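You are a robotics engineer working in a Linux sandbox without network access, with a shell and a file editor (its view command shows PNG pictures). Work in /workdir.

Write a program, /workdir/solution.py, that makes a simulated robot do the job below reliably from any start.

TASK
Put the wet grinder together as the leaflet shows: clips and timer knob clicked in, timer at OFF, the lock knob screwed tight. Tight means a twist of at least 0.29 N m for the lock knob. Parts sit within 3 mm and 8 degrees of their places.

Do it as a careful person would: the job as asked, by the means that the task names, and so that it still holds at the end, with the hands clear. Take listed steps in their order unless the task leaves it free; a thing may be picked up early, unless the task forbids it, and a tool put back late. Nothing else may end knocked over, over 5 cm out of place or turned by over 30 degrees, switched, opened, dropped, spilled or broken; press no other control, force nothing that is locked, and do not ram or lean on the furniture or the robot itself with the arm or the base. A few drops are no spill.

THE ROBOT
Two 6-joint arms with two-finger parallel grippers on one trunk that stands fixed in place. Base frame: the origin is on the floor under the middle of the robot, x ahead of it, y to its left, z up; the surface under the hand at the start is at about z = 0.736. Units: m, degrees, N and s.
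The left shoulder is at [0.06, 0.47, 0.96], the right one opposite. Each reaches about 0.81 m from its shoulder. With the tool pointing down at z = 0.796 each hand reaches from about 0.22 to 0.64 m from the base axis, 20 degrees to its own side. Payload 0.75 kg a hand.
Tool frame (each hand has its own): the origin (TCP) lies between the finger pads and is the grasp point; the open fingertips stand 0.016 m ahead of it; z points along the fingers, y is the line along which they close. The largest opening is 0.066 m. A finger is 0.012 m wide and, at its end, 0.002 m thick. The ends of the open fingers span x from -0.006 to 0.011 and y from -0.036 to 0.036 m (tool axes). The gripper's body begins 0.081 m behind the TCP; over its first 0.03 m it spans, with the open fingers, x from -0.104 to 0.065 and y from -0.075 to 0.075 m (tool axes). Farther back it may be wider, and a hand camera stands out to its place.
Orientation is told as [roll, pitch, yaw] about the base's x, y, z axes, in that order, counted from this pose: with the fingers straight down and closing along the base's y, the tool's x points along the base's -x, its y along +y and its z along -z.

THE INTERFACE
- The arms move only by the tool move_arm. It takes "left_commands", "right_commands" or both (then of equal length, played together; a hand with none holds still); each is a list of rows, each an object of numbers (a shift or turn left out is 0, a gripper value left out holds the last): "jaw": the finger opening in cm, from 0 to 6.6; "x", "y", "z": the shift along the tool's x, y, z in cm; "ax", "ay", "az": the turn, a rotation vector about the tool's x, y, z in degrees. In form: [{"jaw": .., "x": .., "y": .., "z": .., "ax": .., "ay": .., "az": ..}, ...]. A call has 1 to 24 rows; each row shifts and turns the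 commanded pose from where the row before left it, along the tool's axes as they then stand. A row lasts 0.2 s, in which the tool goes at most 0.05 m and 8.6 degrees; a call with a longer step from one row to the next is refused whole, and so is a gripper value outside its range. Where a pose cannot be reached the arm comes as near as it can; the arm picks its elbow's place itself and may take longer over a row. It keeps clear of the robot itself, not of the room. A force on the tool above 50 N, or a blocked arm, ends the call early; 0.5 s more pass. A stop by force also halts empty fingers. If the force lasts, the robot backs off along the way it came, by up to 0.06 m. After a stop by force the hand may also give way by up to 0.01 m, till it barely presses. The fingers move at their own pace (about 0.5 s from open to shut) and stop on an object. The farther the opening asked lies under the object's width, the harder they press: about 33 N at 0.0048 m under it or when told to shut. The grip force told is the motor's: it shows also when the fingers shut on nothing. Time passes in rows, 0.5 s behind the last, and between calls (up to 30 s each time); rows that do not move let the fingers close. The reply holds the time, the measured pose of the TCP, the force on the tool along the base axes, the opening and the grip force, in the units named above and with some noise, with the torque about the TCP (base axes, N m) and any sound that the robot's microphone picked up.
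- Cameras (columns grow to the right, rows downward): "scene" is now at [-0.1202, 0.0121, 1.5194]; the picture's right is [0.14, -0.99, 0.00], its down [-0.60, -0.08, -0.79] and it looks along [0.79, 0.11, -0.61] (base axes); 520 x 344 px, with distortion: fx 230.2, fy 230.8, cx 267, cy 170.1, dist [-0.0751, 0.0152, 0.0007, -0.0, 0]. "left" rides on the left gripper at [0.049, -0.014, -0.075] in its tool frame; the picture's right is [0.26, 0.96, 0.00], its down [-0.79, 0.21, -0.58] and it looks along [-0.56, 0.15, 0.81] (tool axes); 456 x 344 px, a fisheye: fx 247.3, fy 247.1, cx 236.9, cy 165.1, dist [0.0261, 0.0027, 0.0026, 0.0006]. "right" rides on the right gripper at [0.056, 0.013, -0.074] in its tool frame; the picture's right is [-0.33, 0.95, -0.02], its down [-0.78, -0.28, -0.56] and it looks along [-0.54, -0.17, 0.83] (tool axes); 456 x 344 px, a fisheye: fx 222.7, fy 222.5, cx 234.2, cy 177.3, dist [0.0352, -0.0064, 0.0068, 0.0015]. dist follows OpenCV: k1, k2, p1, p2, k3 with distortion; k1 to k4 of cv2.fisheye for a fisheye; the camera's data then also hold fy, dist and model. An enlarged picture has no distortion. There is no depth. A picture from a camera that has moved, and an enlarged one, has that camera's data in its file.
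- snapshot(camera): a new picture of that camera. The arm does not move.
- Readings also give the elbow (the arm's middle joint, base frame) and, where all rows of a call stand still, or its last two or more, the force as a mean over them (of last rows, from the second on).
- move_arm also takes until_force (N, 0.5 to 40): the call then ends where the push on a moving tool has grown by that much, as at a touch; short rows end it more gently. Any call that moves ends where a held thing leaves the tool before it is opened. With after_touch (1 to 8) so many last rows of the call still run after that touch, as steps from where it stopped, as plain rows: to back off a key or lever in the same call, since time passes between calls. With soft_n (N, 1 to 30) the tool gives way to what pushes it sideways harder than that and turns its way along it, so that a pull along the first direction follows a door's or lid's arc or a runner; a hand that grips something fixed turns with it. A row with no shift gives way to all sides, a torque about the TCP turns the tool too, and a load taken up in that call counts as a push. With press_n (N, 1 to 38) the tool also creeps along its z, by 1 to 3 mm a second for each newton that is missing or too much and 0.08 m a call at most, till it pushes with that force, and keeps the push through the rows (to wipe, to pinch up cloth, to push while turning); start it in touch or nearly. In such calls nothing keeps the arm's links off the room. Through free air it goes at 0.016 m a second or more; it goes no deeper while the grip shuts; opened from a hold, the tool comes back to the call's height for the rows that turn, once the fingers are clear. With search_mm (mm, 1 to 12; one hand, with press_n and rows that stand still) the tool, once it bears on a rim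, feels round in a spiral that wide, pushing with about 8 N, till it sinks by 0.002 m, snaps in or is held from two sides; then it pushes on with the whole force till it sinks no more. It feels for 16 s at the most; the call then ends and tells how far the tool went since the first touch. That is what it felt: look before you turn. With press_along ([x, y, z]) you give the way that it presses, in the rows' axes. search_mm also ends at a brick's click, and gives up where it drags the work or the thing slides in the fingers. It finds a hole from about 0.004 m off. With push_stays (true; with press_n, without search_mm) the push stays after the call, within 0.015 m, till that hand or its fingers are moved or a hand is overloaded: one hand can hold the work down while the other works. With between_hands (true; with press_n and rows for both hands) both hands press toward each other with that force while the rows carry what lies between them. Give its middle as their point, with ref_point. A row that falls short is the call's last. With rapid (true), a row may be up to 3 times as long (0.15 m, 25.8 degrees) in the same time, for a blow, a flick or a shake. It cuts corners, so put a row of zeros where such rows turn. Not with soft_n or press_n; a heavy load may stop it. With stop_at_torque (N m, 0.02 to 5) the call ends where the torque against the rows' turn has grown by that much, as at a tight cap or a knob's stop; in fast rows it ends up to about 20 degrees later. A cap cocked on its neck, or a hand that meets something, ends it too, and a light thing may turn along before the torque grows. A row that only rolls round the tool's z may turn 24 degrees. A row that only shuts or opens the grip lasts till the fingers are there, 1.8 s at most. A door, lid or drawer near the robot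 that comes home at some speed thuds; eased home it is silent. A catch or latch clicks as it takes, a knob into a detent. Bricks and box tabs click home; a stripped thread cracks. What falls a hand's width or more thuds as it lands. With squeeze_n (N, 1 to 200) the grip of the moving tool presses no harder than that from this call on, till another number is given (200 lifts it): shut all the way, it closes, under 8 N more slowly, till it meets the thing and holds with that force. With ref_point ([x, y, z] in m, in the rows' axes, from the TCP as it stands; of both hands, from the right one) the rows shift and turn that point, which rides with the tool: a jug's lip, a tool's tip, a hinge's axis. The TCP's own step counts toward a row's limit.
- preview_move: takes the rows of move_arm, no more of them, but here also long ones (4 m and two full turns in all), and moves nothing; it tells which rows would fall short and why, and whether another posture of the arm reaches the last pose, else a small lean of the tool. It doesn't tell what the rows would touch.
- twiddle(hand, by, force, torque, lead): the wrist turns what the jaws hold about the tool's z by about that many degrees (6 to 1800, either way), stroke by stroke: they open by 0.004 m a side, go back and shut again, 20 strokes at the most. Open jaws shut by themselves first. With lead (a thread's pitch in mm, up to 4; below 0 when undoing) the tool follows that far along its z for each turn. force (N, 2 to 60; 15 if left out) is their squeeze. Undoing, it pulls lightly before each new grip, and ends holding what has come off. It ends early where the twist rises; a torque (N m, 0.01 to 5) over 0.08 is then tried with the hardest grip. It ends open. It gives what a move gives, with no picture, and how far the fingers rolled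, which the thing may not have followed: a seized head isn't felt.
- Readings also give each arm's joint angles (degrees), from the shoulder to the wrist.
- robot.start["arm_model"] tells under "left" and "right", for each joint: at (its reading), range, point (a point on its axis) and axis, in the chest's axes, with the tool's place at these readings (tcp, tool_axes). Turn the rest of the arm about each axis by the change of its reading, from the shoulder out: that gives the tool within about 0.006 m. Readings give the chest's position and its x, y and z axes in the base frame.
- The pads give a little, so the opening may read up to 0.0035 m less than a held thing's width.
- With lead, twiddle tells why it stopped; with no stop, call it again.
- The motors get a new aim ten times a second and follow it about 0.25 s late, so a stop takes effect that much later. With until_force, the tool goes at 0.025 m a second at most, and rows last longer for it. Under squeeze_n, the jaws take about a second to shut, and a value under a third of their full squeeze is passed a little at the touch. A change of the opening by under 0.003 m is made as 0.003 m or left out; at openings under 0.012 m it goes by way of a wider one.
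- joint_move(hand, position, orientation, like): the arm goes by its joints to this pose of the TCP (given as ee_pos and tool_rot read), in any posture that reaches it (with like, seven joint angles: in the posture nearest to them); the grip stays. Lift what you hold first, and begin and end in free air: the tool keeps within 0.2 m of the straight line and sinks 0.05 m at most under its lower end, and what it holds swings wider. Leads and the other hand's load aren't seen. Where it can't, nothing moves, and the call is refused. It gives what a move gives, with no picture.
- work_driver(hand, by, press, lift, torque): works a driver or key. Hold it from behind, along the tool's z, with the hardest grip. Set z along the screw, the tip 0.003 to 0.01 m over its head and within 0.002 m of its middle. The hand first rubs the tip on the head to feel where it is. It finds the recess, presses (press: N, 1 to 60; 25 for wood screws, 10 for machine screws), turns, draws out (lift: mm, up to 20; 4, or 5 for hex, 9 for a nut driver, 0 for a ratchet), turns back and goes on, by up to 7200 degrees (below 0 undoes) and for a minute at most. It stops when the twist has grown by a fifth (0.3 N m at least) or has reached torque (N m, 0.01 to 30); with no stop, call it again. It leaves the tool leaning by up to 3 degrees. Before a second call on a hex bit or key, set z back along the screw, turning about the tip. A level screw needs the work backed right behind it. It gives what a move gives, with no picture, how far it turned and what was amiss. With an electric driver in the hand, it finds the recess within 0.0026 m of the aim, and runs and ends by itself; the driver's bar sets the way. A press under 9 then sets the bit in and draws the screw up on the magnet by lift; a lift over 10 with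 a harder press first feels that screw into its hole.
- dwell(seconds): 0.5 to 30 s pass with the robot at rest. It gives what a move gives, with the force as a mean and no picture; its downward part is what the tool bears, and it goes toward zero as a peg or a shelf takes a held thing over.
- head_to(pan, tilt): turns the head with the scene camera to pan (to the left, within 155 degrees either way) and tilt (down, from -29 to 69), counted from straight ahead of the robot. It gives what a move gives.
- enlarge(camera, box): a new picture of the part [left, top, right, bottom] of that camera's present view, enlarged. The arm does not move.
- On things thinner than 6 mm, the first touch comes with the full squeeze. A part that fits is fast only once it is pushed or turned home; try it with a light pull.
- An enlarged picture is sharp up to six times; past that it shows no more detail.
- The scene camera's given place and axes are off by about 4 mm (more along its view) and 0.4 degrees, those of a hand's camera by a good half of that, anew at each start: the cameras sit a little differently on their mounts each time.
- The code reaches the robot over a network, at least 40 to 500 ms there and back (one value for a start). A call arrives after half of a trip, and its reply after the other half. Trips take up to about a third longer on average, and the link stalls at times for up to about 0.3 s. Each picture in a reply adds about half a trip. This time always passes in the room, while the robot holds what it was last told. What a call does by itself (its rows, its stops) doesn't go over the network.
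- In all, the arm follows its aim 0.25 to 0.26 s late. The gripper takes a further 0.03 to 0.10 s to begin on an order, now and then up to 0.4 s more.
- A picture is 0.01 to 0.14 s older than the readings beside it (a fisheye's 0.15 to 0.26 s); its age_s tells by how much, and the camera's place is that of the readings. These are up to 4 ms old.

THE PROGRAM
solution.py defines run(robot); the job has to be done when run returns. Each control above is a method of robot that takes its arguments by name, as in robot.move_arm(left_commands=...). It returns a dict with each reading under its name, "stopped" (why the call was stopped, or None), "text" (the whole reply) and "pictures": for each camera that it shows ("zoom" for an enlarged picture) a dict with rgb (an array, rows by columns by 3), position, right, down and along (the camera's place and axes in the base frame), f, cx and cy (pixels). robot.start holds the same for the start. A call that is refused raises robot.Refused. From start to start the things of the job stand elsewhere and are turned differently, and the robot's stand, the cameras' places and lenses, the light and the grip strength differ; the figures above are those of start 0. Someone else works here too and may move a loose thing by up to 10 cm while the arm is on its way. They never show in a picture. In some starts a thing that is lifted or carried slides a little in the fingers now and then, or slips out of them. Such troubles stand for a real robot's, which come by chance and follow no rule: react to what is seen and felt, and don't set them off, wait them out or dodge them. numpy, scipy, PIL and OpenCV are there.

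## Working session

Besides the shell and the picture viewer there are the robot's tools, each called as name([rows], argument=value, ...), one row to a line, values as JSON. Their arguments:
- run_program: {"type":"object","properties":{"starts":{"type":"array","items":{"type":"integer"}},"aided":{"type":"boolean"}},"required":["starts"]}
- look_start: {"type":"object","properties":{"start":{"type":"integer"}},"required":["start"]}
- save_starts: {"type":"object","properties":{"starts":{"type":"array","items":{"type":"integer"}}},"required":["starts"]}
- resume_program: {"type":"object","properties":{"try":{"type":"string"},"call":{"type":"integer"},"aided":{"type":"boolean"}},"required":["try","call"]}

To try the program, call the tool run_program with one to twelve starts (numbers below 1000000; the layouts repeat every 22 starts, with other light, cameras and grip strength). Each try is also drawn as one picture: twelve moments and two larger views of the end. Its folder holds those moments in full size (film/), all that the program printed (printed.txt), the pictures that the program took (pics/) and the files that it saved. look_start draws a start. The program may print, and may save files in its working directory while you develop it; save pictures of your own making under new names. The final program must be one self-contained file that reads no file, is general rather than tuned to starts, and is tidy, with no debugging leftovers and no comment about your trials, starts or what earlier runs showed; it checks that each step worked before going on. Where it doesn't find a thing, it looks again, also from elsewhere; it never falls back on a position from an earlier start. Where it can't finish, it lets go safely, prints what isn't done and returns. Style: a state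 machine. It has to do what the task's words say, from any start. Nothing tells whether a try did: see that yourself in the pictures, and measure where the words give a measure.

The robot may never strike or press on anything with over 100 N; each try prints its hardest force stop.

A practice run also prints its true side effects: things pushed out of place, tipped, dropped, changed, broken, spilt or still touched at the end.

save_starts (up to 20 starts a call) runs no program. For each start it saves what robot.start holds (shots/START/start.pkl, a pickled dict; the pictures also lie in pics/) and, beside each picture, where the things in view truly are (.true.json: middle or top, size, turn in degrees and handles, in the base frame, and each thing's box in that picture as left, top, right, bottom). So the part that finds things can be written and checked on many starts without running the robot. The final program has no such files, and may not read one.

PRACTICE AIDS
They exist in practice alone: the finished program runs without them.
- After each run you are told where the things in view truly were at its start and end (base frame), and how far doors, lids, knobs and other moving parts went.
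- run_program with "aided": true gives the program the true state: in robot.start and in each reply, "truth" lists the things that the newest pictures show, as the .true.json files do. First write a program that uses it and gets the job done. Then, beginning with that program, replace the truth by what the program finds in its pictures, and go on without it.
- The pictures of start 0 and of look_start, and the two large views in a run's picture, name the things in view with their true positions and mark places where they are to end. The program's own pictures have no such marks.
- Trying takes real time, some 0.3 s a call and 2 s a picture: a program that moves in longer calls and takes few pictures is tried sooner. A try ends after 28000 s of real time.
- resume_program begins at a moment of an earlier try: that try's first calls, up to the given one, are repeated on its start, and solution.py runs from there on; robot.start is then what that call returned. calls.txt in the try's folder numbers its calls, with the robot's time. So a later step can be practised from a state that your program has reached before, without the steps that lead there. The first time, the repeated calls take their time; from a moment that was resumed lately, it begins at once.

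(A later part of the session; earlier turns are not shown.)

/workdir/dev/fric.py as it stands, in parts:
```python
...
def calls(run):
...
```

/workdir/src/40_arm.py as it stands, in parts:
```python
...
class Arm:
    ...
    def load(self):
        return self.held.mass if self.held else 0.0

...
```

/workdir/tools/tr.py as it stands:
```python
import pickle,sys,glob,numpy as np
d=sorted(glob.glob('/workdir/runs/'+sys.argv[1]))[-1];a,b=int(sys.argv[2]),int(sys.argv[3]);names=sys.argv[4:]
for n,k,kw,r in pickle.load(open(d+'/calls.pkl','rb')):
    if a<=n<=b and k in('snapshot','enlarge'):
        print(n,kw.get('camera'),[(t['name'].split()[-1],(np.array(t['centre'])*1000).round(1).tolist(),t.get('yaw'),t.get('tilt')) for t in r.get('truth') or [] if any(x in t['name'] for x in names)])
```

```bash
cd /workdir && cat src/50_scene.py
```

```text
# ---------------------------------------------------------------- finding things

CELL = 4 * MM
GRID = np.stack(np.meshgrid(np.arange(0.18, 0.92, CELL), np.arange(-0.64, 0.64, CELL), 0.0, indexing="ij"), -1)[:, :, 0]
CUBE = np.array([(x, y, z) for x in (-1, 1) for y in (-1, 1) for z in (-1, 1)])


class Palette:
    """Sorts colours by their log ratios of red and of blue to green."""
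    NAMES = ("wood", "table", "grey", "yellow", "red", "blue", "green")

    def __init__(self):
        self.centres = np.array([(0.23, -0.45), (-0.16, -0.16), (0.03, -0.08), (0.27, -1.15), (0.85, -0.25),
                                 (-0.42, 0.38), (-0.46, -0.55)])
        self.widths = np.array([(0.07, 0.1), (0.06, 0.08), (0.06, 0.08), (0.1, 0.3), (0.25, 0.3), (0.2, 0.2), (0.15, 0.15)])
        self.wood_light = 165.0

    def classify(self, rgb):
        tone = np.log(rgb + 5)
        hue = tone[..., [0, 2]] - tone[..., 1:2]
        odds = np.exp(-0.5 * (((hue[..., None, :] - self.centres) / self.widths) ** 2).sum(-1)) / self.widths.prod(1)
        return hue, odds / (odds.sum(-1, keepdims=True) + 1e-9)

    def adapt(self, rgb):
        """Takes on the light and the colour cast of a picture of the table."""
        rgb = rgb[rgb.max(-1) > 70]
        for _ in range(3):
            hue, shares = self.classify(rgb)
            for k in range(3):
                self.centres[k] = np.average(hue, axis=0, weights=shares[:, k] + 1e-9)
        self.wood_light = np.average(rgb.max(-1), weights=shares[:, 0] + 1e-9)

    def share(self, colour, rgb):
        shares = self.classify(rgb)[1]
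        low, high = {"dark": (-1, 0.55), "grey": (0.2, 1.1), "white": (0.62, 9)}.get(colour, (None, None))
        if low is None:
            return shares[..., self.NAMES.index(colour)]
        light = rgb.max(-1) / self.wood_light
        return shares[..., 2] * np.clip(0.5 + 4 * np.minimum(light - low, high - light), 0, 1)


class Eye:
    """A camera that takes whole and enlarged pictures."""

    def __init__(self, robot, name, camera):
        self.robot, self.name, self.camera = robot, name, camera
        self.lens = View(robot.start["pictures"][name], camera)
        self.palette = Palette()

    def whole(self):
        return View(self.robot.snapshot(camera=self.name)["pictures"][self.name], self.camera)

    def zoom(self, points):
        uv = self.lens.project(points)
        low = np.clip(uv.min(0), 0, self.lens.size - 30)
        high = np.clip(uv.max(0), low + 30, self.lens.size)
        reply = self.robot.enlarge(camera=self.name, box=np.r_[low, high].tolist())
        return View(reply["pictures"]["zoom"], self.camera)

    def close_up(self, point, radius):
        return self.zoom(point + radius * (CUBE * [1, 1, 0]) @ self.camera.world[:3, :3].T)


class Scene:
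    """Where the table, the boards and the parts are."""

    def __init__(self, robot, belief, arms):
        self.robot, self.belief, self.arms = robot, belief, arms
        self.parts = [Part(kind) for kind in catalogue() for _ in range(max(1, len(kind.seats)))]
        self.base, self.drum, self.cradle = (self.named(name)[0] for name in ("base", "drum", "cradle"))
        self.table = Body(Shape(box(100, 1200, -900, 900, -200, 0, drawn=False)))
        belief.put(self.table, None, pose((0, 0, 0.74)), spread((0, 0, 8), 0))
        self.deck = Body(DECK)
        self.boards = []
        self.sides = {arm: self.table.at + (0.57, arm.sign * 0.29, 0) for arm in arms}
        self.front = None  # the table's near edge, as a line that gives x for y
        self.palette = Palette()
        self.head = Eye(robot, "scene", Frame())
        self.eyes = {arm: Eye(robot, arm.side, arm.camera) for arm in arms}

    def named(self, name):
        return [part for part in self.parts if part.name == name]

    def known(self, *without):
        return [part for part in self.parts if part.found and part not in without]

    def screens(self):
        """All that can stand in the way of a look."""
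        return self.known() + [body for arm in self.arms for body in arm.fingers]

    def obstacles(self, *without):
        return self.known(*without) + self.boards + [self.table, self.deck]

    def supports(self, part):
        """What the part can lie on, from the table up, each with its height."""
        tops = [(self.table, 0)] + [(board, BOARD) for board in self.boards]
        tops += [(body, TOPS[body.name]) for body in self.known(part) if body.name in TOPS]
        return sorted(((body, body.point(top * MM * UP)[2]) for body, top in tops), key=lambda support: support[1])

    def ground(self, points, part=None, brink=3 * MM):
        """The points let down onto what is under them, or onto a board whose edge is nearer than the brink."""
        points = np.array(points, float)
        for body, height in self.supports(part):
            margin = brink if body in self.boards else 3 * MM
            points[body.distance(points * FLAT + (height - 4 * MM) * UP, margin + MM) < margin, 2] = height
        return points

    def grounded(self, part, T, eye):
        """A pose moved along the line of sight onto the highest support that is then under it."""
        middle, bottom = apply(T, part.shape.middle), apply(T, part.cloud())[:, 2].min()
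        for _, height in self.supports(part)[::-1]:
            shift = (middle - eye) * (height - bottom) / (middle - eye)[2]
            if abs(self.ground([middle + shift], part, min(part.shape.half[:2].min(), 0.02))[0, 2] - height) < MM:
                break
        return shifted(T, shift)

    # the table and the boards

    def overview(self):
        return self.head.zoom(GRID[[0, -1]][:, [0, 160, -1]].reshape(-1, 3) + (self.table.at[2] + 0.02) * UP)

    def survey(self):
        self.robot.head_to(pan=0, tilt=47)
        told = camera_pose(self.robot.snapshot(camera="scene")["pictures"]["scene"])
        self.belief.put(self.head.camera, None, told, spread(5, 0.4))
        wide = self.overview()
        self.palette.adapt(sample(wide.rgb, wide.project(self.ground(GRID[30:140, 40:-40]))))
        self.map_table(wide)
        self.search(self.head, wide, self.parts)
        self.map_table(wide)

    def map_table(self, view):
        level = GRID + self.table.at[2] * UP
        rgb = sample(view.rgb, view.project(level))
        green = self.palette.share("table", rgb) > 0.5
        green &= rgb[..., 1] > 0.62 * np.median(rgb[green, 1])
        green = cv2.morphologyEx(green.astype(np.uint8), cv2.MORPH_OPEN, np.ones((2, 7)))
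        self.table_area = cv2.fillConvexPoly(0 * green, cv2.convexHull(cv2.findNonZero(green)), 1) > 0
        y, x = GRID[0, 60:-60, 1], GRID[self.table_area.argmax(0)[60:-60], 0, 0]
        self.front = np.polyfit(y, x, 1)

        wood = self.palette.share("wood", sample(view.rgb, view.project(level + BOARD * MM * UP))) > 0.5
        wood[wood] = view.unhidden(level[wood] + BOARD * MM * UP, [self.base] * self.base.found)
        wood = cv2.morphologyEx((wood & self.table_area).astype(np.uint8), cv2.MORPH_OPEN, np.ones((3, 3)))
        _, patches = cv2.connectedComponents(wood)
        wood &= np.bincount(patches.ravel())[patches] > 24
        self.boards = []
        for side in (-1, 1):
            cells = GRID[(wood > 0) & (side * (GRID[..., 1] - self.corridor(wood)) > 0)]
            if len(cells) > 300:
                corners = cv2.boxPoints(cv2.minAreaRect(np.float32(cells[:, :2] / MM)))
                shape = Shape(Block([(x, y, z) for x, y in corners for z in (-100, BOARD)], drawn=False))
                self.boards.append(Body(shape, parent=self.table))

    @staticmethod
    def corridor(wood):
        """The y that parts the wood into a left and a right board."""
        y, split = GRID[wood > 0, 1], 0.0
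        for _ in range(5):
            if y.min() < split < y.max():
                split = (np.percentile(y[y < split], 90) + np.percentile(y[y > split], 10)) / 2
        return split

    # parts

    def unexplained(self, part, view):
        """The ground's cells, and those in front of which is something unknown and not much larger than the part."""
        ground = self.ground(GRID, part) + 3 * MM * UP
        rgb = sample(view.rgb, view.project(ground))
        strange = self.palette.share("wood", rgb) + self.palette.share("table", rgb) < 0.7
        strange[strange] = view.unhidden(ground[strange], self.screens())
        low = ground[..., 2] < self.table.at[2] + 0.015
        if part.shape.reach < 0.12:
            large = cv2.blur(np.float32(strange & low), (20, 20)) > 0.85
            strange &= cv2.dilate(np.uint8(large), np.ones((23, 23))) == 0
        return ground, strange & self.table_area & (part.handled | low)

    def candidates(self, part, view):
        """Spots of the ground, best first, over which a patch has the part's colour and size."""
        ground, strange = self.unexplained(part, view)
        share = self.palette.share(part.kind.colour, sample(view.rgb, view.project(ground))) * strange
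        width = np.sqrt(part.shape.half[0] * part.shape.half[1]) / CELL
        patch = cv2.GaussianBlur(share, (0, 0), 0.6 * width) - 0.8 * cv2.GaussianBlur(share, (0, 0), 1.5 * width)
        peaks = (patch == cv2.dilate(patch, np.ones((5, 5)))) & (patch > max(0.03, 0.2 * patch.max()))
        spots = ground[peaks][np.argsort(-patch[peaks])[:5]] - 3 * MM * UP
        sight = view.camera.at - spots
        return spots + sight * [1, 1, 0] / sight[:, 2:] * min(part.shape.half.min(), BASE_TOP * MM)

    def guesses(self, part, view, spot):
        """Poses near a spot, best first, in which the part's outline meets edges."""
        pixel, reach, scored = view.pixel_size(spot), part.shape.reach, []
        blur = float(np.clip(round(0.03 * reach / pixel), 1, 5))
        for rest in part.kind.rests:
            for yaw in np.arange(0, part.kind.period(rest), 6 if reach > 0.08 else 12):
                part.T = part.resting(spot, rot_z(yaw * DEG) @ rest)
                _, uv, normals = view.outline(part, self.known(), 2 * blur + 1)
                if len(uv) > 10:
                    shift, score = view.best_shift(uv, normals, int((8 * MM + 0.4 * reach) / pixel), blur)
                    moved = view.project(part.middle + np.diag([MM, MM, 0]))
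                    by = np.linalg.solve((moved[:2] - moved[2]).T / MM, shift)
                    scored.append((score, shifted(part.T, np.r_[by, 0])))
        best = []
        for score, T in sorted(scored, key=lambda entry: -entry[0]):
            if all(np.linalg.norm(difference(T, other)[3:]) > 40 * DEG for other in best):
                best.append(T)
        return [self.grounded(part, T, view.camera.at) for T in best[:3]]

    def try_pose(self, part, view, T):
        """Fits the part from a pose on the ground; gives how well edges and colour bear it out."""
        radius = part.shape.half[:2].min() * 0.8 if part.last_seen and part.shape.reach < 0.08 else 6 * MM
        around = self.ground(apply(T, part.shape.middle) + radius * CUBE, part)[:, 2]
        rise = 6 if np.ptp(around) > MM else 1.5 if part.name == "stone" else 0.4
        tilt = 10 if np.ptp(around) > MM and part.last_seen else 0.3
        self.belief.put(part, self.table, inverse(self.table.T) @ T, spread((20, 20, rise), (tilt, tilt, 15)))
        match, = self.belief.fit([(view, part)], self.screens(), (9, 6, 4, 3, 2)[2 * (part.shape.reach < 0.08):])
        fitting = min(self.tinted(part, view) / part.kind.tint, self.apart(part, view) / 0.4)
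        hidden = len(view.outline(part)[0]) - match.count
        if part is self.base and not self.stub_shows(view):
            fitting = min(fitting, 0.6)
        refuted = sum(np.linalg.norm(point - part.at) < 6 * MM for point in part.last_seen)
        inside = any(other.distance(part.middle[None], MM)[0] < -2 * MM for other in self.known(part))
        return match.score * match.count / (match.count + 4 + 0.3 * hidden) * min(1.0, fitting) * 0.85 ** refuted * (not inside)

    def tinted(self, part, view, *also):
        """The share of the part that shows in its colour."""
        rgb = view.colours(part, self.screens())
        return sum(self.palette.share(colour, rgb).sum() for colour in (part.kind.colour, *also)) / (len(rgb) + 1)

    def stub_shows(self, view):
        """Whether the base has its dark timer stub where its pose would put it."""
        inner, outer = (np.median(sample(view.rgb, view.project(self.base.point(MM * (STUB + r * Round.spokes(1, 0.3))))))
                        for r in (4.5, 11))
        return inner < 0.7 * outer

    def apart(self, part, view):
        """The share of the ground around a part that shows bare, as it does not around a picture of the part."""
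        ring = self.ground(part.middle + (part.shape.reach + 4 * MM) * Round.spokes(1, 0.15), part)
        ring = ring[view.unhidden(ring + MM * UP, self.screens() + [part])]
        rgb = sample(view.rgb, view.project(ring))
        bare = self.palette.share("wood", rgb) + self.palette.share("table", rgb)
        return np.maximum(bare, ring[:, 2] > self.table.at[2] + 0.02).sum() / (len(ring) + 0.1)

    def trial(self, part, view, T):
        """The score and the pose that a fit from a pose would give."""
        memory = self.belief.remember()
        result = self.try_pose(part, view, T), view, part.world
        self.belief.recall(memory)
        return result

    @staticmethod
    def rivals(part, view, T):
        """Turned or shifted poses that are easily mistaken for a given one."""
        angles = [a for a in (-12, 12, 90, 180, 270) if abs(a) < part.kind.period(np.eye(3))]
        pivots = [apply(T, part.shape.middle), T[:3, 3]][:1 + (np.linalg.norm(part.shape.middle[:2]) > MM)]
        aside = 0.1 * part.shape.reach * unit((T[:3, 3] - view.camera.at) * FLAT)
        return [about(pivot, rot_z(a * DEG)) @ T for pivot in pivots for a in angles] + [shifted(T, s * aside) for s in (-1, 1)]

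    def search(self, eye, wide, wanted):
        """Looks for those of the wanted parts that are missing."""
        ground = self.ground(GRID[self.table_area][::3])
        self.palette = eye.palette = Palette()
        self.palette.adapt(sample(wide.rgb, wide.project(ground[wide.shows(wide.project(ground))])))
        views = []
        for part in sorted((p for p in wanted if not p.found), key=lambda p: -p.shape.reach):
            part.found = bool(part.lost_at_seat and self.in_seat(part, eye) or self.on_ground(part, eye, wide, views))

    def on_ground(self, part, eye, wide, views):
        """Whether a missing part shows lying somewhere. The close-ups that this takes are added to the views."""
        best, reach = (0, None, None), part.shape.reach
        for spot in self.candidates(part, wide):
            middle = spot + part.shape.half[2] * UP
            radius = max(1.15 * reach, reach + 0.02, 0.15 * np.linalg.norm(middle - eye.camera.at))
            view = next((v for v, r in views if r < 1.4 * radius
                         and v.shows(v.project(middle), 1.1 * reach / v.pixel_size(middle))), None)
            if view is None:
                view = eye.close_up(middle, radius)
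                views.append((view, radius))
            part.parent, part.scale = None, self.belief.scale
            best = max([best] + [self.trial(part, view, T) for T in self.guesses(part, view, spot)], key=first)
            if best[0] > 0.55:
                break
        before = 0.25
        while best[0] > before + 0.03:
            before, view, T = best
            best = max([best] + [self.trial(part, view, rival) for rival in self.rivals(part, view, T)], key=first)
        score, view, T = best
        if score > 0.44:
            self.try_pose(part, view, self.grounded(part, T, view.camera.at))
            self.read_mark(part, view)
        return score > 0.44

    def in_seat(self, part, eye):
        """Whether a part shows in its seat."""
        memory, self.palette = self.belief.remember(), eye.palette
        self.belief.put(part, part.seat.parent, part.seat.T, spread((2, 2, 3), 3))
        if eye.lens.shows(eye.lens.project(part.middle)):
            view = eye.close_up(part.middle, part.shape.reach + 0.04)
            match = self.belief.observe(view, [part], self.screens(), []).get(part)
            note("in seat", part.name, match and match.score, self.tinted(part, view), self.bared(part, view))
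            if match and match.score > 0.4 and self.tinted(part, view) > part.kind.tint and self.bared(part, view) < 0.34:
                return True
        self.belief.recall(memory)
        return False

    def bared(self, part, view):
        """How clearly the edges show that the part should hide."""
        others, scores = [body for body in self.screens() if body is not part], []
        for body in self.known(part):
            points, uv, normals = view.outline(body, others)
            scores += list(view.agreement(uv, normals)[part.hides(body.point(points), view.camera.at)]) if len(uv) else []
        return sum(scores) / (len(scores) + 30)

    def hiding_places(self, part):
        """Where the hands should look for a part that the head does not see."""
        top = self.base.point(BASE_TOP * MM * UP)
        places = part.last_seen[-1:] + part.last_seen[:-1][:1]
        for arm, side in self.sides.items():
            places += [top + (x, arm.sign * 0.06, 0) for x in (0.06, -0.06)] + [side + (x, 0, 0) for x in (0.15, -0.1)]
        return self.ground(places)

    def read_mark(self, part, view):
        """Turns the timer knob round if its white mark shows on the other half of its fin."""
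        if part.name == "timer knob":
            points = part.point(np.array([(s * x, y, 24.6) for s in (1, -1) for y in (-1.5, 0, 1.5) for x in range(5, 12)]) * MM)
            if view.unhidden(points, self.screens()).all() and unit(part.local(view.camera.at))[2] > 0.4:
                ahead, behind = sample(view.rgb, view.project(points))[:, 1].reshape(2, 3, -1).mean(2).max(1)
                if behind > 1.3 * ahead:
                    part.T = part.T @ pose(R=rot_z(np.pi))

    # looking from a hand

    def calibrate_camera(self, arm):
        """Finds how the camera sits on its hand from where it shows the fingers."""
        view = self.eyes[arm].lens
        start = self.belief.sweep(view, arm.fingers, arm.fingers)
        self.belief.fit([(view, finger) for finger in arm.fingers], arm.fingers, (6, 4, 3, 2, 1.5), start)

    def look(self, arm, lead=(), view=None):
        """Updates the belief from a picture of a hand's camera; gives the parts that are not where they were expected."""
        view, self.palette = view or self.eyes[arm].whole(), self.eyes[arm].palette
        groups = [[part for part in lead if (part is arm.held) == held] for held in (False, True)]
        amiss = self.amiss(view, self.belief.observe(view, self.known(), self.screens(), groups))
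        for part in set(lead) - set(amiss):
            self.read_mark(part, view)
        return amiss

    def inspect(self, arm, part, *beside):
        """Looks at a part that may have been nudged or lie tilted; tells whether it is there."""
        view, memory, results = self.eyes[arm].whole(), self.belief.remember(), []
        for handicap, doubt in ((0, spread((1, 1, 0.2), (0.2, 0.2, 2))), (0.15, spread((5, 5, 3), (12, 12, 8)))):
            self.belief.recall(memory)
            self.belief.loosen(part, doubt)
            there = (self.base if part.done else part) not in self.look(arm, [part, *beside], view)
            score = Match(view, part, self.screens(), 1).score - handicap
            results.append((there and (score > 0.35 or not handicap), score, self.belief.remember()))
            if part.done or score > 0.6:
                break
        there, _, memory = max(results, key=lambda result: result[:2])
        self.belief.recall(memory)
        return there

    def amiss(self, view, matches):
        built = {part: match.count * (match.score - SEEN) for part, match in matches.items() if part.done and part.name != "stone"}
        amiss = [self.base] * int(sum(built.values()) < -8 or built.get(self.cradle, 0) < -25)
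        colourless = [part for part in self.named("clip") if part in matches and self.tinted(part, view, "wood") < 0.45]
        return amiss + [part for part, match in matches.items() if not part.done and (match.score < SEEN or part in colourless)]

    def check_base(self):
        """Looks whether the base has moved, and finds it again if it has."""
        view = self.head.close_up(self.base.middle, 0.3)
        built, memory, fits = [part for part in self.parts if part.done], self.belief.remember(), []
        for shift, turn in ((0.5, 0.3), (15, 4), (45, 10)):
            self.belief.recall(memory)
            self.belief.loosen(self.base, spread((shift, shift, 0), (0, 0, turn)))
            matches = self.belief.observe(view, built, self.screens(), [])
            fits.append((sum(match.count * match.score for match in matches.values()) - shift, self.belief.remember()))
            if self.base in matches and matches[self.base].score > 0.7:
                break
        self.belief.recall(max(fits, key=first)[1])
        if self.cradle in matches:
            self.check_cradle(view)

    def check_cradle(self, view):
        """Finds how far the cradle is turned on the shaft."""
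        cradle, screens = self.cradle, self.screens() + [arm.palm for arm in self.arms]
        start, fits = cradle.T, [(0.25, cradle.T)]
        for angle in range(-90, 90, 3):
            cradle.T = start @ pose(R=rot_z(angle * DEG))
            _, uv, normals = view.outline(cradle, screens)
            fits.append((view.agreement(uv, normals, 1).sum() / (len(uv) + 20) + 0.05 * (angle == 0), cradle.T))
        cradle.T = max(fits, key=first)[1]
        self.belief.loosen(cradle, spread(0, (0, 0, 3 * (cradle.T is not start))))
```

```bash
cd /workdir && python tools/tr.py 048_start26 208 342 clip; python - <<'E'
import pickle,numpy as np
C=pickle.load(open('/workdir/runs/048_start26/calls.pkl','rb'))
for n,k,kw,r in C:
    if n in range(214,221) or n in range(238,249) or n in range(250,260):
        t=r['text']
        print(n,k,r.get('right_contact_force'),r.get('left_contact_force'),r.get('right_ee_pos'),r.get('left_ee_pos'),t.partition('heard')[2][:80].replace('\n',' '), (r['stopped'] or '')[:100])
E
```

```text
209 right [('clip', [425.0, -170.0, 756.0], -25.0, 0), ('clip', [495.0, 38.0, 934.0], -159.0, 1)]
210 right [('clip', [425.0, -170.0, 756.0], -25.0, 0), ('clip', [495.0, 38.0, 934.0], -159.0, 1)]
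212 right [('clip', [425.0, -170.0, 756.0], -25.0, 0), ('clip', [498.0, 34.0, 906.0], -160.0, 2)]
213 right [('clip', [425.0, -170.0, 756.0], -25.0, 0), ('clip', [498.0, 34.0, 906.0], -160.0, 2)]
221 right [('clip', [425.0, -170.0, 756.0], -25.0, 0), ('clip', [498.0, 36.0, 890.0], -164.0, 0)]
226 left [('clip', [425.0, -170.0, 756.0], -25.0, 0), ('clip', [498.0, 36.0, 890.0], -164.0, 0)]
232 left [('clip', [425.0, -170.0, 756.0], -25.0, 0), ('clip', [398.0, -60.0, 890.0], 66.0, 0)]
249 right [('clip', [425.0, -170.0, 756.0], -25.0, 0), ('clip', [401.0, -60.0, 890.0], 69.0, 0)]
261 right [('clip', [425.0, -170.0, 756.0], -25.0, 0), ('clip', [404.0, -61.0, 890.0], 70.0, 0)]
264 right [('clip', [425.0, -170.0, 756.0], -25.0, 0), ('clip', [404.0, -61.0, 890.0], 70.0, 0)]
270 right [('clip', [425.0, -170.0, 756.0], -25.0, 0), ('clip', [404.0, -59.0, 943.0], 71.0, 4)]
271 right [('clip', [425.0, -170.0, 756.0], -25.0, 0), ('clip', [404.0, -59.0, 943.0], 71.0, 4)]
273 right [('clip', [425.0, -170.0, 756.0], -25.0, 0), ('clip', [405.0, -60.0, 906.0], 71.0, 2)]
274 right [('clip', [425.0, -170.0, 756.0], -25.0, 0), ('clip', [405.0, -60.0, 906.0], 71.0, 2)]
283 right [('clip', [425.0, -170.0, 756.0], -25.0, 0), ('clip', [404.0, -66.0, 874.0], -111.0, 121)]
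290 right [('clip', [425.0, -170.0, 756.0], -25.0, 0), ('clip', [404.0, -66.0, 874.0], -111.0, 121)]
293 scene [('clip', [425.0, -170.0, 756.0], -25.0, 0), ('clip', [404.0, -66.0, 874.0], -111.0, 121)]
294 scene [('clip', [425.0, -170.0, 756.0], -25.0, 0), ('clip', [404.0, -66.0, 874.0], -111.0, 121)]
295 scene [('clip', [425.0, -170.0, 756.0], -25.0, 0), ('clip', [404.0, -66.0, 874.0], -111.0, 121)]
296 scene [('clip', [425.0, -170.0, 756.0], -25.0, 0), ('clip', [404.0, -66.0, 874.0], -111.0, 121)]
298 right [('clip', [425.0, -170.0, 756.0], -25.0, 0), ('clip', [404.0, -66.0, 874.0], -111.0, 121)]
304 right [('clip', [406.0, -60.0, 940.0], 71.0, 1), ('clip', [404.0, -66.0, 874.0], -111.0, 121)]
305 right [('clip', [406.0, -60.0, 940.0], 71.0, 1), ('clip', [404.0, -66.0, 874.0], -111.0, 121)]
307 right [('clip', [405.0, -59.0, 908.0], 71.0, 4), ('clip', [404.0, -66.0, 874.0], -111.0, 121)]
308 right [('clip', [405.0, -59.0, 908.0], 71.0, 4), ('clip', [404.0, -66.0, 874.0], -111.0, 121)]
317 right [('clip', [403.0, -69.0, 890.0], 73.0, 29), ('clip', [404.0, -66.0, 875.0], -110.0, 117)]
319 right [('clip', [403.0, -69.0, 890.0], 73.0, 29), ('clip', [404.0, -66.0, 875.0], -110.0, 117)]
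322 scene [('clip', [403.0, -69.0, 890.0], 73.0, 29), ('clip', [404.0, -66.0, 875.0], -110.0, 117)]
323 scene [('clip', [403.0, -69.0, 890.0], 73.0, 29), ('clip', [404.0, -66.0, 875.0], -110.0, 117)]
324 scene [('clip', [403.0, -69.0, 890.0], 73.0, 29), ('clip', [404.0, -66.0, 875.0], -110.0, 117)]
325 scene [('clip', [403.0, -69.0, 890.0], 73.0, 29), ('clip', [404.0, -66.0, 875.0], -110.0, 117)]
327 right [('clip', [403.0, -69.0, 890.0], 73.0, 29), ('clip', [404.0, -66.0, 875.0], -110.0, 117)]
328 right [('clip', [403.0, -69.0, 890.0], 73.0, 29), ('clip', [404.0, -66.0, 875.0], -110.0, 117)]
329 right [('clip', [403.0, -69.0, 890.0], 73.0, 29), ('clip', [404.0, -66.0, 875.0], -110.0, 117)]
333 left [('clip', [403.0, -69.0, 890.0], 73.0, 29), ('clip', [404.0, -66.0, 875.0], -110.0, 117)]
334 left [('clip', [403.0, -69.0, 890.0], 73.0, 29), ('clip', [404.0, -66.0, 875.0], -110.0, 117)]
336 left [('clip', [403.0, -69.0, 890.0], 73.0, 29), ('clip', [404.0, -66.0, 875.0], -110.0, 117)]
337 left [('clip', [403.0, -69.0, 890.0], 73.0, 29), ('clip', [404.0, -66.0, 875.0], -110.0, 117)]
338 left [('clip', [403.0, -69.0, 890.0], 73.0, 29), ('clip', [404.0, -66.0, 875.0], -110.0, 117)]
340 left [('clip', [403.0, -69.0, 890.0], 73.0, 29), ('clip', [404.0, -66.0, 875.0], -110.0, 117)]
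342 left [('clip', [403.0, -69.0, 890.0], 73.0, 29), ('clip', [404.0, -66.0, 875.0], -110.0, 117)]
214 move_arm [-16.3, -23.8, -2.4] [-0.7, 0.1, 2.7] [0.4859, 0.031, 0.9219] [0.2521, 0.4435, 1.0774]  
215 move_arm [-9.0, -12.5, -0.1] [-1.7, 1.6, 4.1] [0.4859, 0.031, 0.9208] [0.252, 0.4436, 1.0772]  
216 move_arm [4.1, 5.2, 4.7] [-1.7, 1.8, 4.8] [0.4868, 0.0304, 0.9227] [0.252, 0.4436, 1.0772]  
217 move_arm [1.1, 6.8, 11.1] [-1.3, -0.2, 3.9] [0.4847, 0.0319, 0.9061] [0.252, 0.4436, 1.0772]  
218 move_arm [6.6, 10.5, 1.8] [-1.4, 0.9, 4.2] [0.4841, 0.0328, 0.9066] [0.252, 0.4436, 1.0772]  
219 move_arm [11.3, 17.5, 1.4] [-1.7, 0.9, 4.9] [0.4833, 0.0337, 0.9058] [0.252, 0.4436, 1.0772]  
220 move_arm [-1.1, -2.2, -8.5] [-1.1, 2.2, 4.2] [0.4811, 0.0351, 0.9406] [0.252, 0.4436, 1.0772]  
238 move_arm [19.2, 23.6, 3.1] [1.5, -0.7, 6.4] [0.3983, -0.051, 0.9302] [0.252, 0.4433, 1.0773]  
239 move_arm [4.4, 6.5, 0.1] [0.9, 0.4, 6.4] [0.3978, -0.0508, 0.9287] [0.252, 0.4433, 1.0773]  
240 move_arm [12.2, 17.5, 17.3] [0.8, 0.3, 5.7] [0.3978, -0.0507, 0.9129] [0.252, 0.4433, 1.0773]  
241 move_arm [15.4, 20.8, 11.5] [0.3, 0.5, 5.8] [0.3968, -0.0529, 0.9135] [0.252, 0.4433, 1.0773]  
242 move_arm [-14.8, -16.7, 16.4] [0.7, -0.1, 6.6] [0.3983, -0.0513, 0.9125] [0.252, 0.4433, 1.0773]  
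243 move_arm [15.1, 20.9, 19.3] [0.8, -0.2, 6.6] [0.3964, -0.0535, 0.9131] [0.252, 0.4433, 1.0773]  
244 move_arm [-15.5, -18.7, 28.3] [1.2, -0.3, 4.3] [0.397, -0.0529, 0.9119] [0.252, 0.4433, 1.0773]  
245 move_arm [-14.7, -16.4, 34.3] [1.2, -0.1, 6.2] [0.3971, -0.053, 0.9117] [0.252, 0.4433, 1.0773]  
246 move_arm [-17.0, -18.4, 38.6] [1.4, -0.1, 6.9] [0.3974, -0.0531, 0.9115] [0.252, 0.4433, 1.0773]  
247 move_arm [-4.0, -4.2, -0.6] [1.0, 0.5, 5.1] [0.3974, -0.0524, 0.9132] [0.252, 0.4433, 1.0773]  
248 move_arm [-0.7, -0.5, -9.3] [1.9, 0.0, 6.2] [0.3971, -0.052, 0.9489] [0.252, 0.4433, 1.0773]  
250 move_arm [9.5, 13.2, 4.0] [0.8, -0.7, 6.0] [0.4006, -0.0549, 0.9311] [0.252, 0.4433, 1.0773]  
251 move_arm [10.6, 14.6, 18.5] [1.0, 0.3, 5.9] [0.4003, -0.0551, 0.913] [0.252, 0.4433, 1.0773]  
252 move_arm [-7.7, -10.1, 3.8] [0.9, 0.2, 5.8] [0.401, -0.0547, 0.9139] [0.252, 0.4433, 1.0773]  
253 move_arm [11.9, 14.1, 21.8] [1.2, -0.3, 6.5] [0.3999, -0.0556, 0.9128] [0.252, 0.4433, 1.0772]  
254 move_arm [-4.1, -6.0, 31.0] [0.9, -0.2, 5.3] [0.4006, -0.0552, 0.9123] [0.252, 0.4433, 1.0772]  
255 move_arm [-0.1, 0.1, 38.3] [1.3, -0.5, 5.5] [0.4008, -0.0553, 0.9121] [0.252, 0.4433, 1.0772]  
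256 move_arm [10.4, 13.7, 36.3] [1.8, -0.7, 5.5] [0.4007, -0.0556, 0.912] [0.252, 0.4433, 1.0772]  
257 move_arm [-6.1, -7.0, 0.0] [-0.3, 0.5, 0.4] [0.4005, -0.0548, 0.9135] [0.252, 0.4434, 1.0772]  stopped in row 2 (right hand): the force on the tool passed its limit at 50 N (the readings are from
258 joint_move [-10.4, -14.2, -4.2] [-0.3, -0.2, 0.8] [0.401, -0.0545, 0.9153] [0.252, 0.4434, 1.0772]  
259 move_arm [1.3, 1.1, 0.8] [-0.6, -0.7, -0.2] [0.401, -0.0545, 0.9153] [0.252, 0.4434, 1.0772]  
```

```bash
cd /workdir && cat src/20_models.py; cat dev/clips.py; tail -30 runs/048_start26/printed.txt
```

```text
# ---------------------------------------------------------------- the gripper

FINGERTIP = np.array([2.3, 0, 17.1]) * MM
WIDEST = 66 * MM

FINGERS = {s: Shape(loft((17.1, -2.6, 7.2, s * 0.2, s * 1.4), (-35, -21.2, 17.3, s * 5.5, s * 24.7)),
                    loft((-35, -21.2, 17.3, s * 5.5, s * 24.7), (-62, -31, 20, s * 6.5, s * 24.7),
                         (-78, -31, 20, s * 6.5, s * 24.7), drawn=False),
                    Round(6.2, 24.7, 22, at=(12.9, 0, -62.7), axes=rot_x(-s * np.pi / 2), drawn=False))
           for s in (-1, 1)}


def palm_shape(camera):
    """The gripper behind its fingers, with the hand camera that stands out to the given place."""
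    x, y, z = camera / MM
    bracket = loft((-92, -106, -100, -24, 24), (-108, -114, -56, -24, 24), (-140, -114, -30, -24, 24), drawn=False)
    return Shape(bracket, *[box(*sides, drawn=False) for sides in (
        (-40, 24, -76, 76, -108, -81), (-60, 30, -30, 30, -160, -108), (-40, 40, -45, 45, -240, -160),
        (24, x + 12, y - 12, y + 12, z - 24, z + 8))])


DECK = Shape(box(-300, 185, -620, 620, 400, 845, drawn=False))


# ---------------------------------------------------------------- the grinder

BASE_TOP, SHAFT_TIP, BOARD = 81.8, 215.7, 10.0
SHAFT = np.outer(np.arange(SHAFT_TIP - 3, BASE_TOP, -8), UP) * MM
STUB = (-120.2, -63.4, BASE_TOP)
DRUM_FLOOR = 13.0
TOPS = {"base": BASE_TOP, "drum": DRUM_FLOOR, "cover": 9.0}  # the levels on parts at which other things can lie
ACROSS = rot_y(np.pi / 2)


def base_shape():
    return Shape(cushion(-155.3, 112.3, 117.5, 41, [(57.5, 0), (78, 0), (79.9, 0.5), (81.3, 1.9), (BASE_TOP, 3.8)]),
                 cushion(-157.7, 114.7, 120, 43.5, [(0, 0), (55, 0)], drawn=False),
                 Round(BASE_TOP, 200, 5.6), Round(200, 202.6, 5.6, 3.5), Round(202.6, SHAFT_TIP - 1.2, 3.5),
                 Round(SHAFT_TIP - 1.2, SHAFT_TIP, 3.5, 2.5),
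                 Round(0, 0.5, 7.3, at=STUB), Round(0.5, 8.3, 2.7, at=STUB), Round(8.3, 9.3, 2.7, 1.7, at=STUB))


def drum_shape():
    return Shape(Round(0, DRUM_FLOOR, 93.7, bore=6.8), Round(DRUM_FLOOR, 86, 93.7, bore=90.9), 
                 Round(86, 88, 95.7, bore=90.9), Round(DRUM_FLOOR, 47.5, 11.9, bore=6.8))


def cradle_shape():
    solids = [box(-14.5, 14.5, -14.5, 14.5, 38, 43.5), Round(43.5, 63, 12.6, bore=6.2)]
    for s in (-1, 1):
        y = s * 45.2
        solids += [box(-76, 76, s * 30.2, s * 35.2, 0, 6.9), box(-11.6, 11.6, s * 35.2, s * 55.8, 0, 6.9),
                   loft((6.9, -5.8, 5.8, y - 3.9, y + 3.9), (30.6, -5.8, 5.8, y - 3.9, y + 3.9),
                        (32.3, -5.1, 5.1, y - 3.1, y + 3.1))]
        for x0, x1, top in ((s * 70.3, s * 76, 37.8), (s * 14.5, s * 20.2, 43.5)):
            prong = [(5.4, 6.9), (5.4, top - 4), (6.6, top), (13.5, top), (18.9, 6.9)]
            solids += [box(x0, x1, -30.2, 30.2, 0, 6.9), box(x0, x1, -5.4, 5.4, 6.9, 12.8)]
            solids += [Block([(x, t * y, z) for x in (x0, x1) for y, z in prong]) for t in (-1, 1)]
    return Shape(*solids)


def stone_shape():
    return Shape(Round(-19.8, 19.8, 27.9, axes=ACROSS), Round(-22.1, -19.8, 25.6, 27.9, axes=ACROSS),
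                 Round(19.8, 22.1, 27.9, 25.6, axes=ACROSS), Round(-30, 30, 4.8, axes=ACROSS))


def clip_shape():
    return Shape(box(-4.6, 4.6, -12.4, 12.4, 11.6, 22.8),
                 loft((0, -2.4, 2.4, -4.1, 4.1), (1.5, -2.4, 2.4, -5, 5), (11.6, -2.4, 2.4, -5, 5)))


def wiper_shape():
    return Shape(box(-8.1, -4.1, -10, 10, 0, 42.1), box(4.1, 8.1, -10, 10, 0, 42.1),
                 box(-4.1, 4.1, -10, -6.1, 0, 42.1), box(-4.1, 4.1, 6.1, 10, 0, 42.1),
                 box(8.1, 42, -1.7, 1.7, 0, 33.9), box(8.1, 24, -7.5, 7.5, 0, 2.5))


def lock_shape():
    return Shape(Round(0, 14.7, 10.7), Round(14.7, 26.2, 19.6), Round(26.2, 28, 19.6, 13.8))


def cover_shape():
    return Shape(Round(0, 6.5, 89, bore=86, drawn=False), Round(6.5, 9, 96.2, bore=23.4), Round(9, 25, 26.5, bore=23.4))


def timer_shape():
    return Shape(Round(0, 10.4, 16.8), box(-15.4, 15.4, -5.3, 5.3, 10.4, 24.2), box(2.7, 13.5, -1.3, 1.3, 24.2, 24.4))


def ring_shape(radius, height):
    return Shape(Round(0, height, radius, bore=6.5))


class Hold:
    """The pose of a hand on a part: the fingers close on a point and lean about the line along which they close."""

    def __init__(self, point, width, lean, across=0, depth=5.5, cost=0.0):
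        R = rot_z(across * DEG) @ rot_y(np.pi - lean * DEG)
        beyond = max(3.0, depth - 4 * abs(np.sin(lean * DEG))) * MM
        self.point, self.width = np.array(point) * MM, width * MM
        self.T = pose(self.point + R @ (beyond * UP - FINGERTIP), R)
        self.cost = cost + (lean / 40) ** 2


def holds(point, width, lean, step=5, **how):
    return [Hold(point, width, a, **how) for a in np.arange(-lean, lean + 1, step)]


def clip_holds():
    """Holds on the ends of a clip's head; the slanting ones stay clear of what the clip may lie on."""
    slanting = [(a, np.cos(a * DEG), np.sin(a * DEG)) for a in (*range(8, 33, 4), *range(50, 131, 10))]
    return holds((0, 0, 19.5), 24.9, 16, 4, depth=4.5) + [
        Hold((s * (min(3.6 - 4.9 * abs(cos), 2.6) - 3 * sin), 0, 17.2 + 3.8 * cos), 24.9, s * a, depth=3,
             cost=20 * (a > 32))
        for a, cos, sin in slanting for s in (-1, 1)]


CLIP_PRESSES = [Hold((np.clip(a, -3, 3), 0, 27.6), 0, a, depth=3, cost=(a / 4) ** 2) for a in range(-8, 9, 2)]
KNOB_PRESSES = [Hold((0, 0, 31), 0, a, across, depth=3) for a in range(-40, 41, 10) for across in range(0, 360, 30)]


def turns(count, about_axis=rot_z):
    return [pose(R=about_axis(2 * np.pi * k / count)) for k in range(count)]


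def place(x, y, z, yaw=0):
    return pose(np.array([x, y, z]) * MM, rot_z(yaw * DEG))


class Kind:
    """What is known of a kind of part before it is seen.

    alike: turns that leave it unchanged; rests: its other ways of lying; on, seats: where it belongs;
    entry: the height (mm) over its seat at which it first meets what takes it;
    slack: the height (mm) from which it slides home by itself;
    proud: how high (mm) it may stand before it is pressed or screwed home; mass: in kg;
    tint: the share of it that surely shows in its colour, which is small where it mirrors its surroundings;
    berth: the room (mm) that the gripper's body needs around it while it handles the part.
    """

    def __init__(self, name, shape, colour, alike, grips=(), on=None, seats=(), entry=0.0, rests=(), slack=0.0, proud=0.0,
                 mass=0.02, tint=0.4, berth=5.0):
        self.name, self.shape, self.colour, self.alike = name, shape, colour, np.array(alike)
        self.holds, self.on, self.seats, self.entry, self.mass = list(grips), on, seats, entry * MM, mass
        self.rests, self.slack, self.proud, self.tint = [np.eye(3)] + list(rests), slack * MM, proud, tint
        self.berth = berth * MM

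    def period(self, rest):
        """The turn about the vertical, in degrees, after which it lies as before."""
        return next(a for a in (10, 180, 360) if np.isclose(rest @ self.alike[:, :3, :3], rot_z(a * DEG) @ rest).all((1, 2)).any())


def ring(name, colour, radius, height, level, grip, rests=(), **more):
    return Kind(name, ring_shape(radius, height), colour, turns(36) + [about(height / 2 * MM * UP, rot_x(np.pi)) @ T for T in turns(36)],
                holds((0, 0, grip), 2 * radius, 60 if not rests else 90), "base", [place(0, 0, level)],
                SHAFT_TIP - level, rests, **more)


def catalogue():
    """The kinds of parts in the order of the leaflet."""
    sideways = [rot_x(np.pi / 2), rot_x(-np.pi / 2)]
    return [
        Kind("base", base_shape(), "white", turns(1), 
             [h for a in range(0, 360, 15) for h in holds((0, 0, BASE_TOP + 18), 11.2, 70, across=a, depth=14)], mass=2.5),
        ring("coupling", "dark", 25.6, 11.5, BASE_TOP, 8.0),
        Kind("drum", drum_shape(), "grey", turns(36), holds((0, 0, 41), 23.8, 40, 2.5, depth=10), "base",
             [place(0, 0, 93.3)], SHAFT_TIP - 93.3, mass=1.4),
        ring("collar", "blue", 11.5, 9.5, 141, 7.5),
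        Kind("cradle", cradle_shape(), "white", turns(2),
             [h for a in range(0, 180, 10) for h in holds((0, 0, 55), 25.2, 50, across=a, depth=7)], "base",
             [place(0, 0, 114.1, 90)], SHAFT_TIP - 150.5, mass=0.1),
        Kind("stone", stone_shape(), "grey", [a @ b for a in turns(2) for b in turns(90, rot_x)],
             holds((0, 0, 0), 55.8, 27, 3, depth=7), "cradle", [place(44.2, 0, 20), place(-44.2, 0, 20, 180)], 29,
             slack=10, mass=0.42),
        Kind("clip", clip_shape(), "yellow", turns(2), clip_holds(), "cradle",
             [place(73, 0, 26.4), place(-73, 0, 26.4, 180)], 12, [ACROSS, rot_x(np.pi)], proud=4.5),
        Kind("wiper", wiper_shape(), "green", turns(1),
             [h for a in (0, 180) for h in holds((0, 0, 34), 20, 50, across=a, depth=9)], "cradle",
             [place(0, 45.2, 6.9, 90), place(0, -45.2, 6.9, -90)], 26, sideways + [rot_y(-np.pi / 2)], 10),
        ring("sleeve", "grey", 10.5, 19.2, 177.3, 12, [ACROSS], tint=0.18),
        ring("washer", "yellow", 16.2, 8.6, 196.5, 7.2),
        Kind("lock knob", lock_shape(), "dark", turns(36), holds((0, 0, 20), 39.2, 45, depth=7), "base",
             [place(0, 0, 205.1)], SHAFT_TIP - 205.1, proud=9),
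        Kind("cover", cover_shape(), "white", turns(36), holds((0, 0, 18.5), 53, 50, depth=7), "base",
             [place(0, 0, 175)], 48, mass=0.1, tint=0.3),
        Kind("timer knob", timer_shape(), "red", turns(1),
             [h for a in (0, 180) for h in holds((0, 0, 19), 10.6, 60, across=a)]
             + [h for a in (90, 270) for h in holds((0, 0, 19), 31, 60, across=a, cost=0.5)], "base",
             [place(STUB[0], STUB[1], BASE_TOP + 2.4)], 7, proud=4.5, berth=12),
    ]
import sys
exec(open('/workdir/dev/off.py').read())
OUT=[]
for f in sorted(sum([glob.glob('/workdir/runs/%s_start*/ck_*release_clip*'%r) for r in sys.argv[1:]],[])):
    d=os.path.dirname(f);n=int(os.path.basename(f).split('_')[1])
    if not os.path.exists(d+'/calls.pkl'): continue
    J=unpickle(f);p=J.part;C=pickle.load(open(d+'/calls.pkl','rb'))
    rel=inverse(p.seat.world)@p.world;head=apply(rel,np.array([0,0,.0114]));lean=np.degrees(rel[0,2])
    def true(c):
        T=c[3]['truth'];cr=[t for t in T if t['name']=='roller cradle'];cl=[t for t in T if t['name']=='axle clip']
        st=[t for t in T if t['name']=='roller stone']
        if not(cr and cl): return 'none'
        t=min(cl,key=lambda t:np.linalg.norm(t['centre']-p.at));v=np.array(t['centre'])-cr[0]['centre'];s=min(st,key=lambda t:np.linalg.norm(t['centre']-p.at))
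        return 'r%+.1f z%+.0f t%-2d st%+.0f'%(np.hypot(*v[:2])/MM-73*p.scale,v[2]/MM-6.3*p.scale,t.get('tilt',t.get('tilt_deg',0)),np.hypot(*(np.array(s['centre'])-cr[0]['centre'])[:2])/MM-44.2*p.scale)
    pics=[c for c in C if c[3].get('truth') and c[1] in('snapshot','enlarge')]
    b=[c for c in pics if c[0]<=n][-1];a=[c for c in pics if c[0]>n][0]
    L=[l for l in open(d+'/log.txt') if int(l.split()[0])>n];se=[l for l in L if 'seated' in l][0];ck_=[l for l in L if 'clicked' in l or 'plan' in l]
    z=inverse(p.seat.world)[:3,:3]@J.arm.hand.world[:3,2]
    W=pickle.load(open(d+'/w%03d.pkl'%b[0],'rb'));B={i:T for i,nm,T,_,_ in W['bodies']};S=J.scene
    bc=apply(B[S.parts.index(p)],p.shape.middle*p.scale);bv=bc-B[S.parts.index(S.cradle)][:3,3]
    T=b[3]['truth'];t=min([t for t in T if t['name']=='axle clip'],key=lambda t:np.linalg.norm(t['centre']-bc));ax=np.mean([t['centre'][:2] for t in T if t['name'] in('roller cradle',)],0)
    pe=(np.hypot(*bv[:2])-np.hypot(*(t['centre'][:2]-ax)))/MM
    cam=inverse(p.seat.world)[:3,:3]@unit(p.middle-J.arm.camera.at)
    OUT.append((round(head[0]/MM-pe,1),d[-11:].replace('_start',' ')+' %d hand%+3.0f sight%+3.0f perr%+.1f bel%+.1f z%+.1f'%(n,np.degrees(np.arcsin(z[0])),np.degrees(np.arcsin(cam[0])),pe,head[0]/MM,head[2]/MM-11.4),true(b)[-4:],true(a),ck_[0].split()[3] if ck_ else ''))
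for o in sorted(OUT): print(*o)
the clip is not to be seen
no good hold brings the clip to its place
the clip is not to be seen
the clip is not to be seen
the clip is not where it was
the clip is not to be seen
the clip is not to be seen
the clip is not to be seen
the clip is not to be seen
the clip is not to be seen
the clip is not to be seen
Not put on: clip, clip, wiper, wiper, sleeve, washer, lock knob, cover, timer knob
left: ['clip']
```

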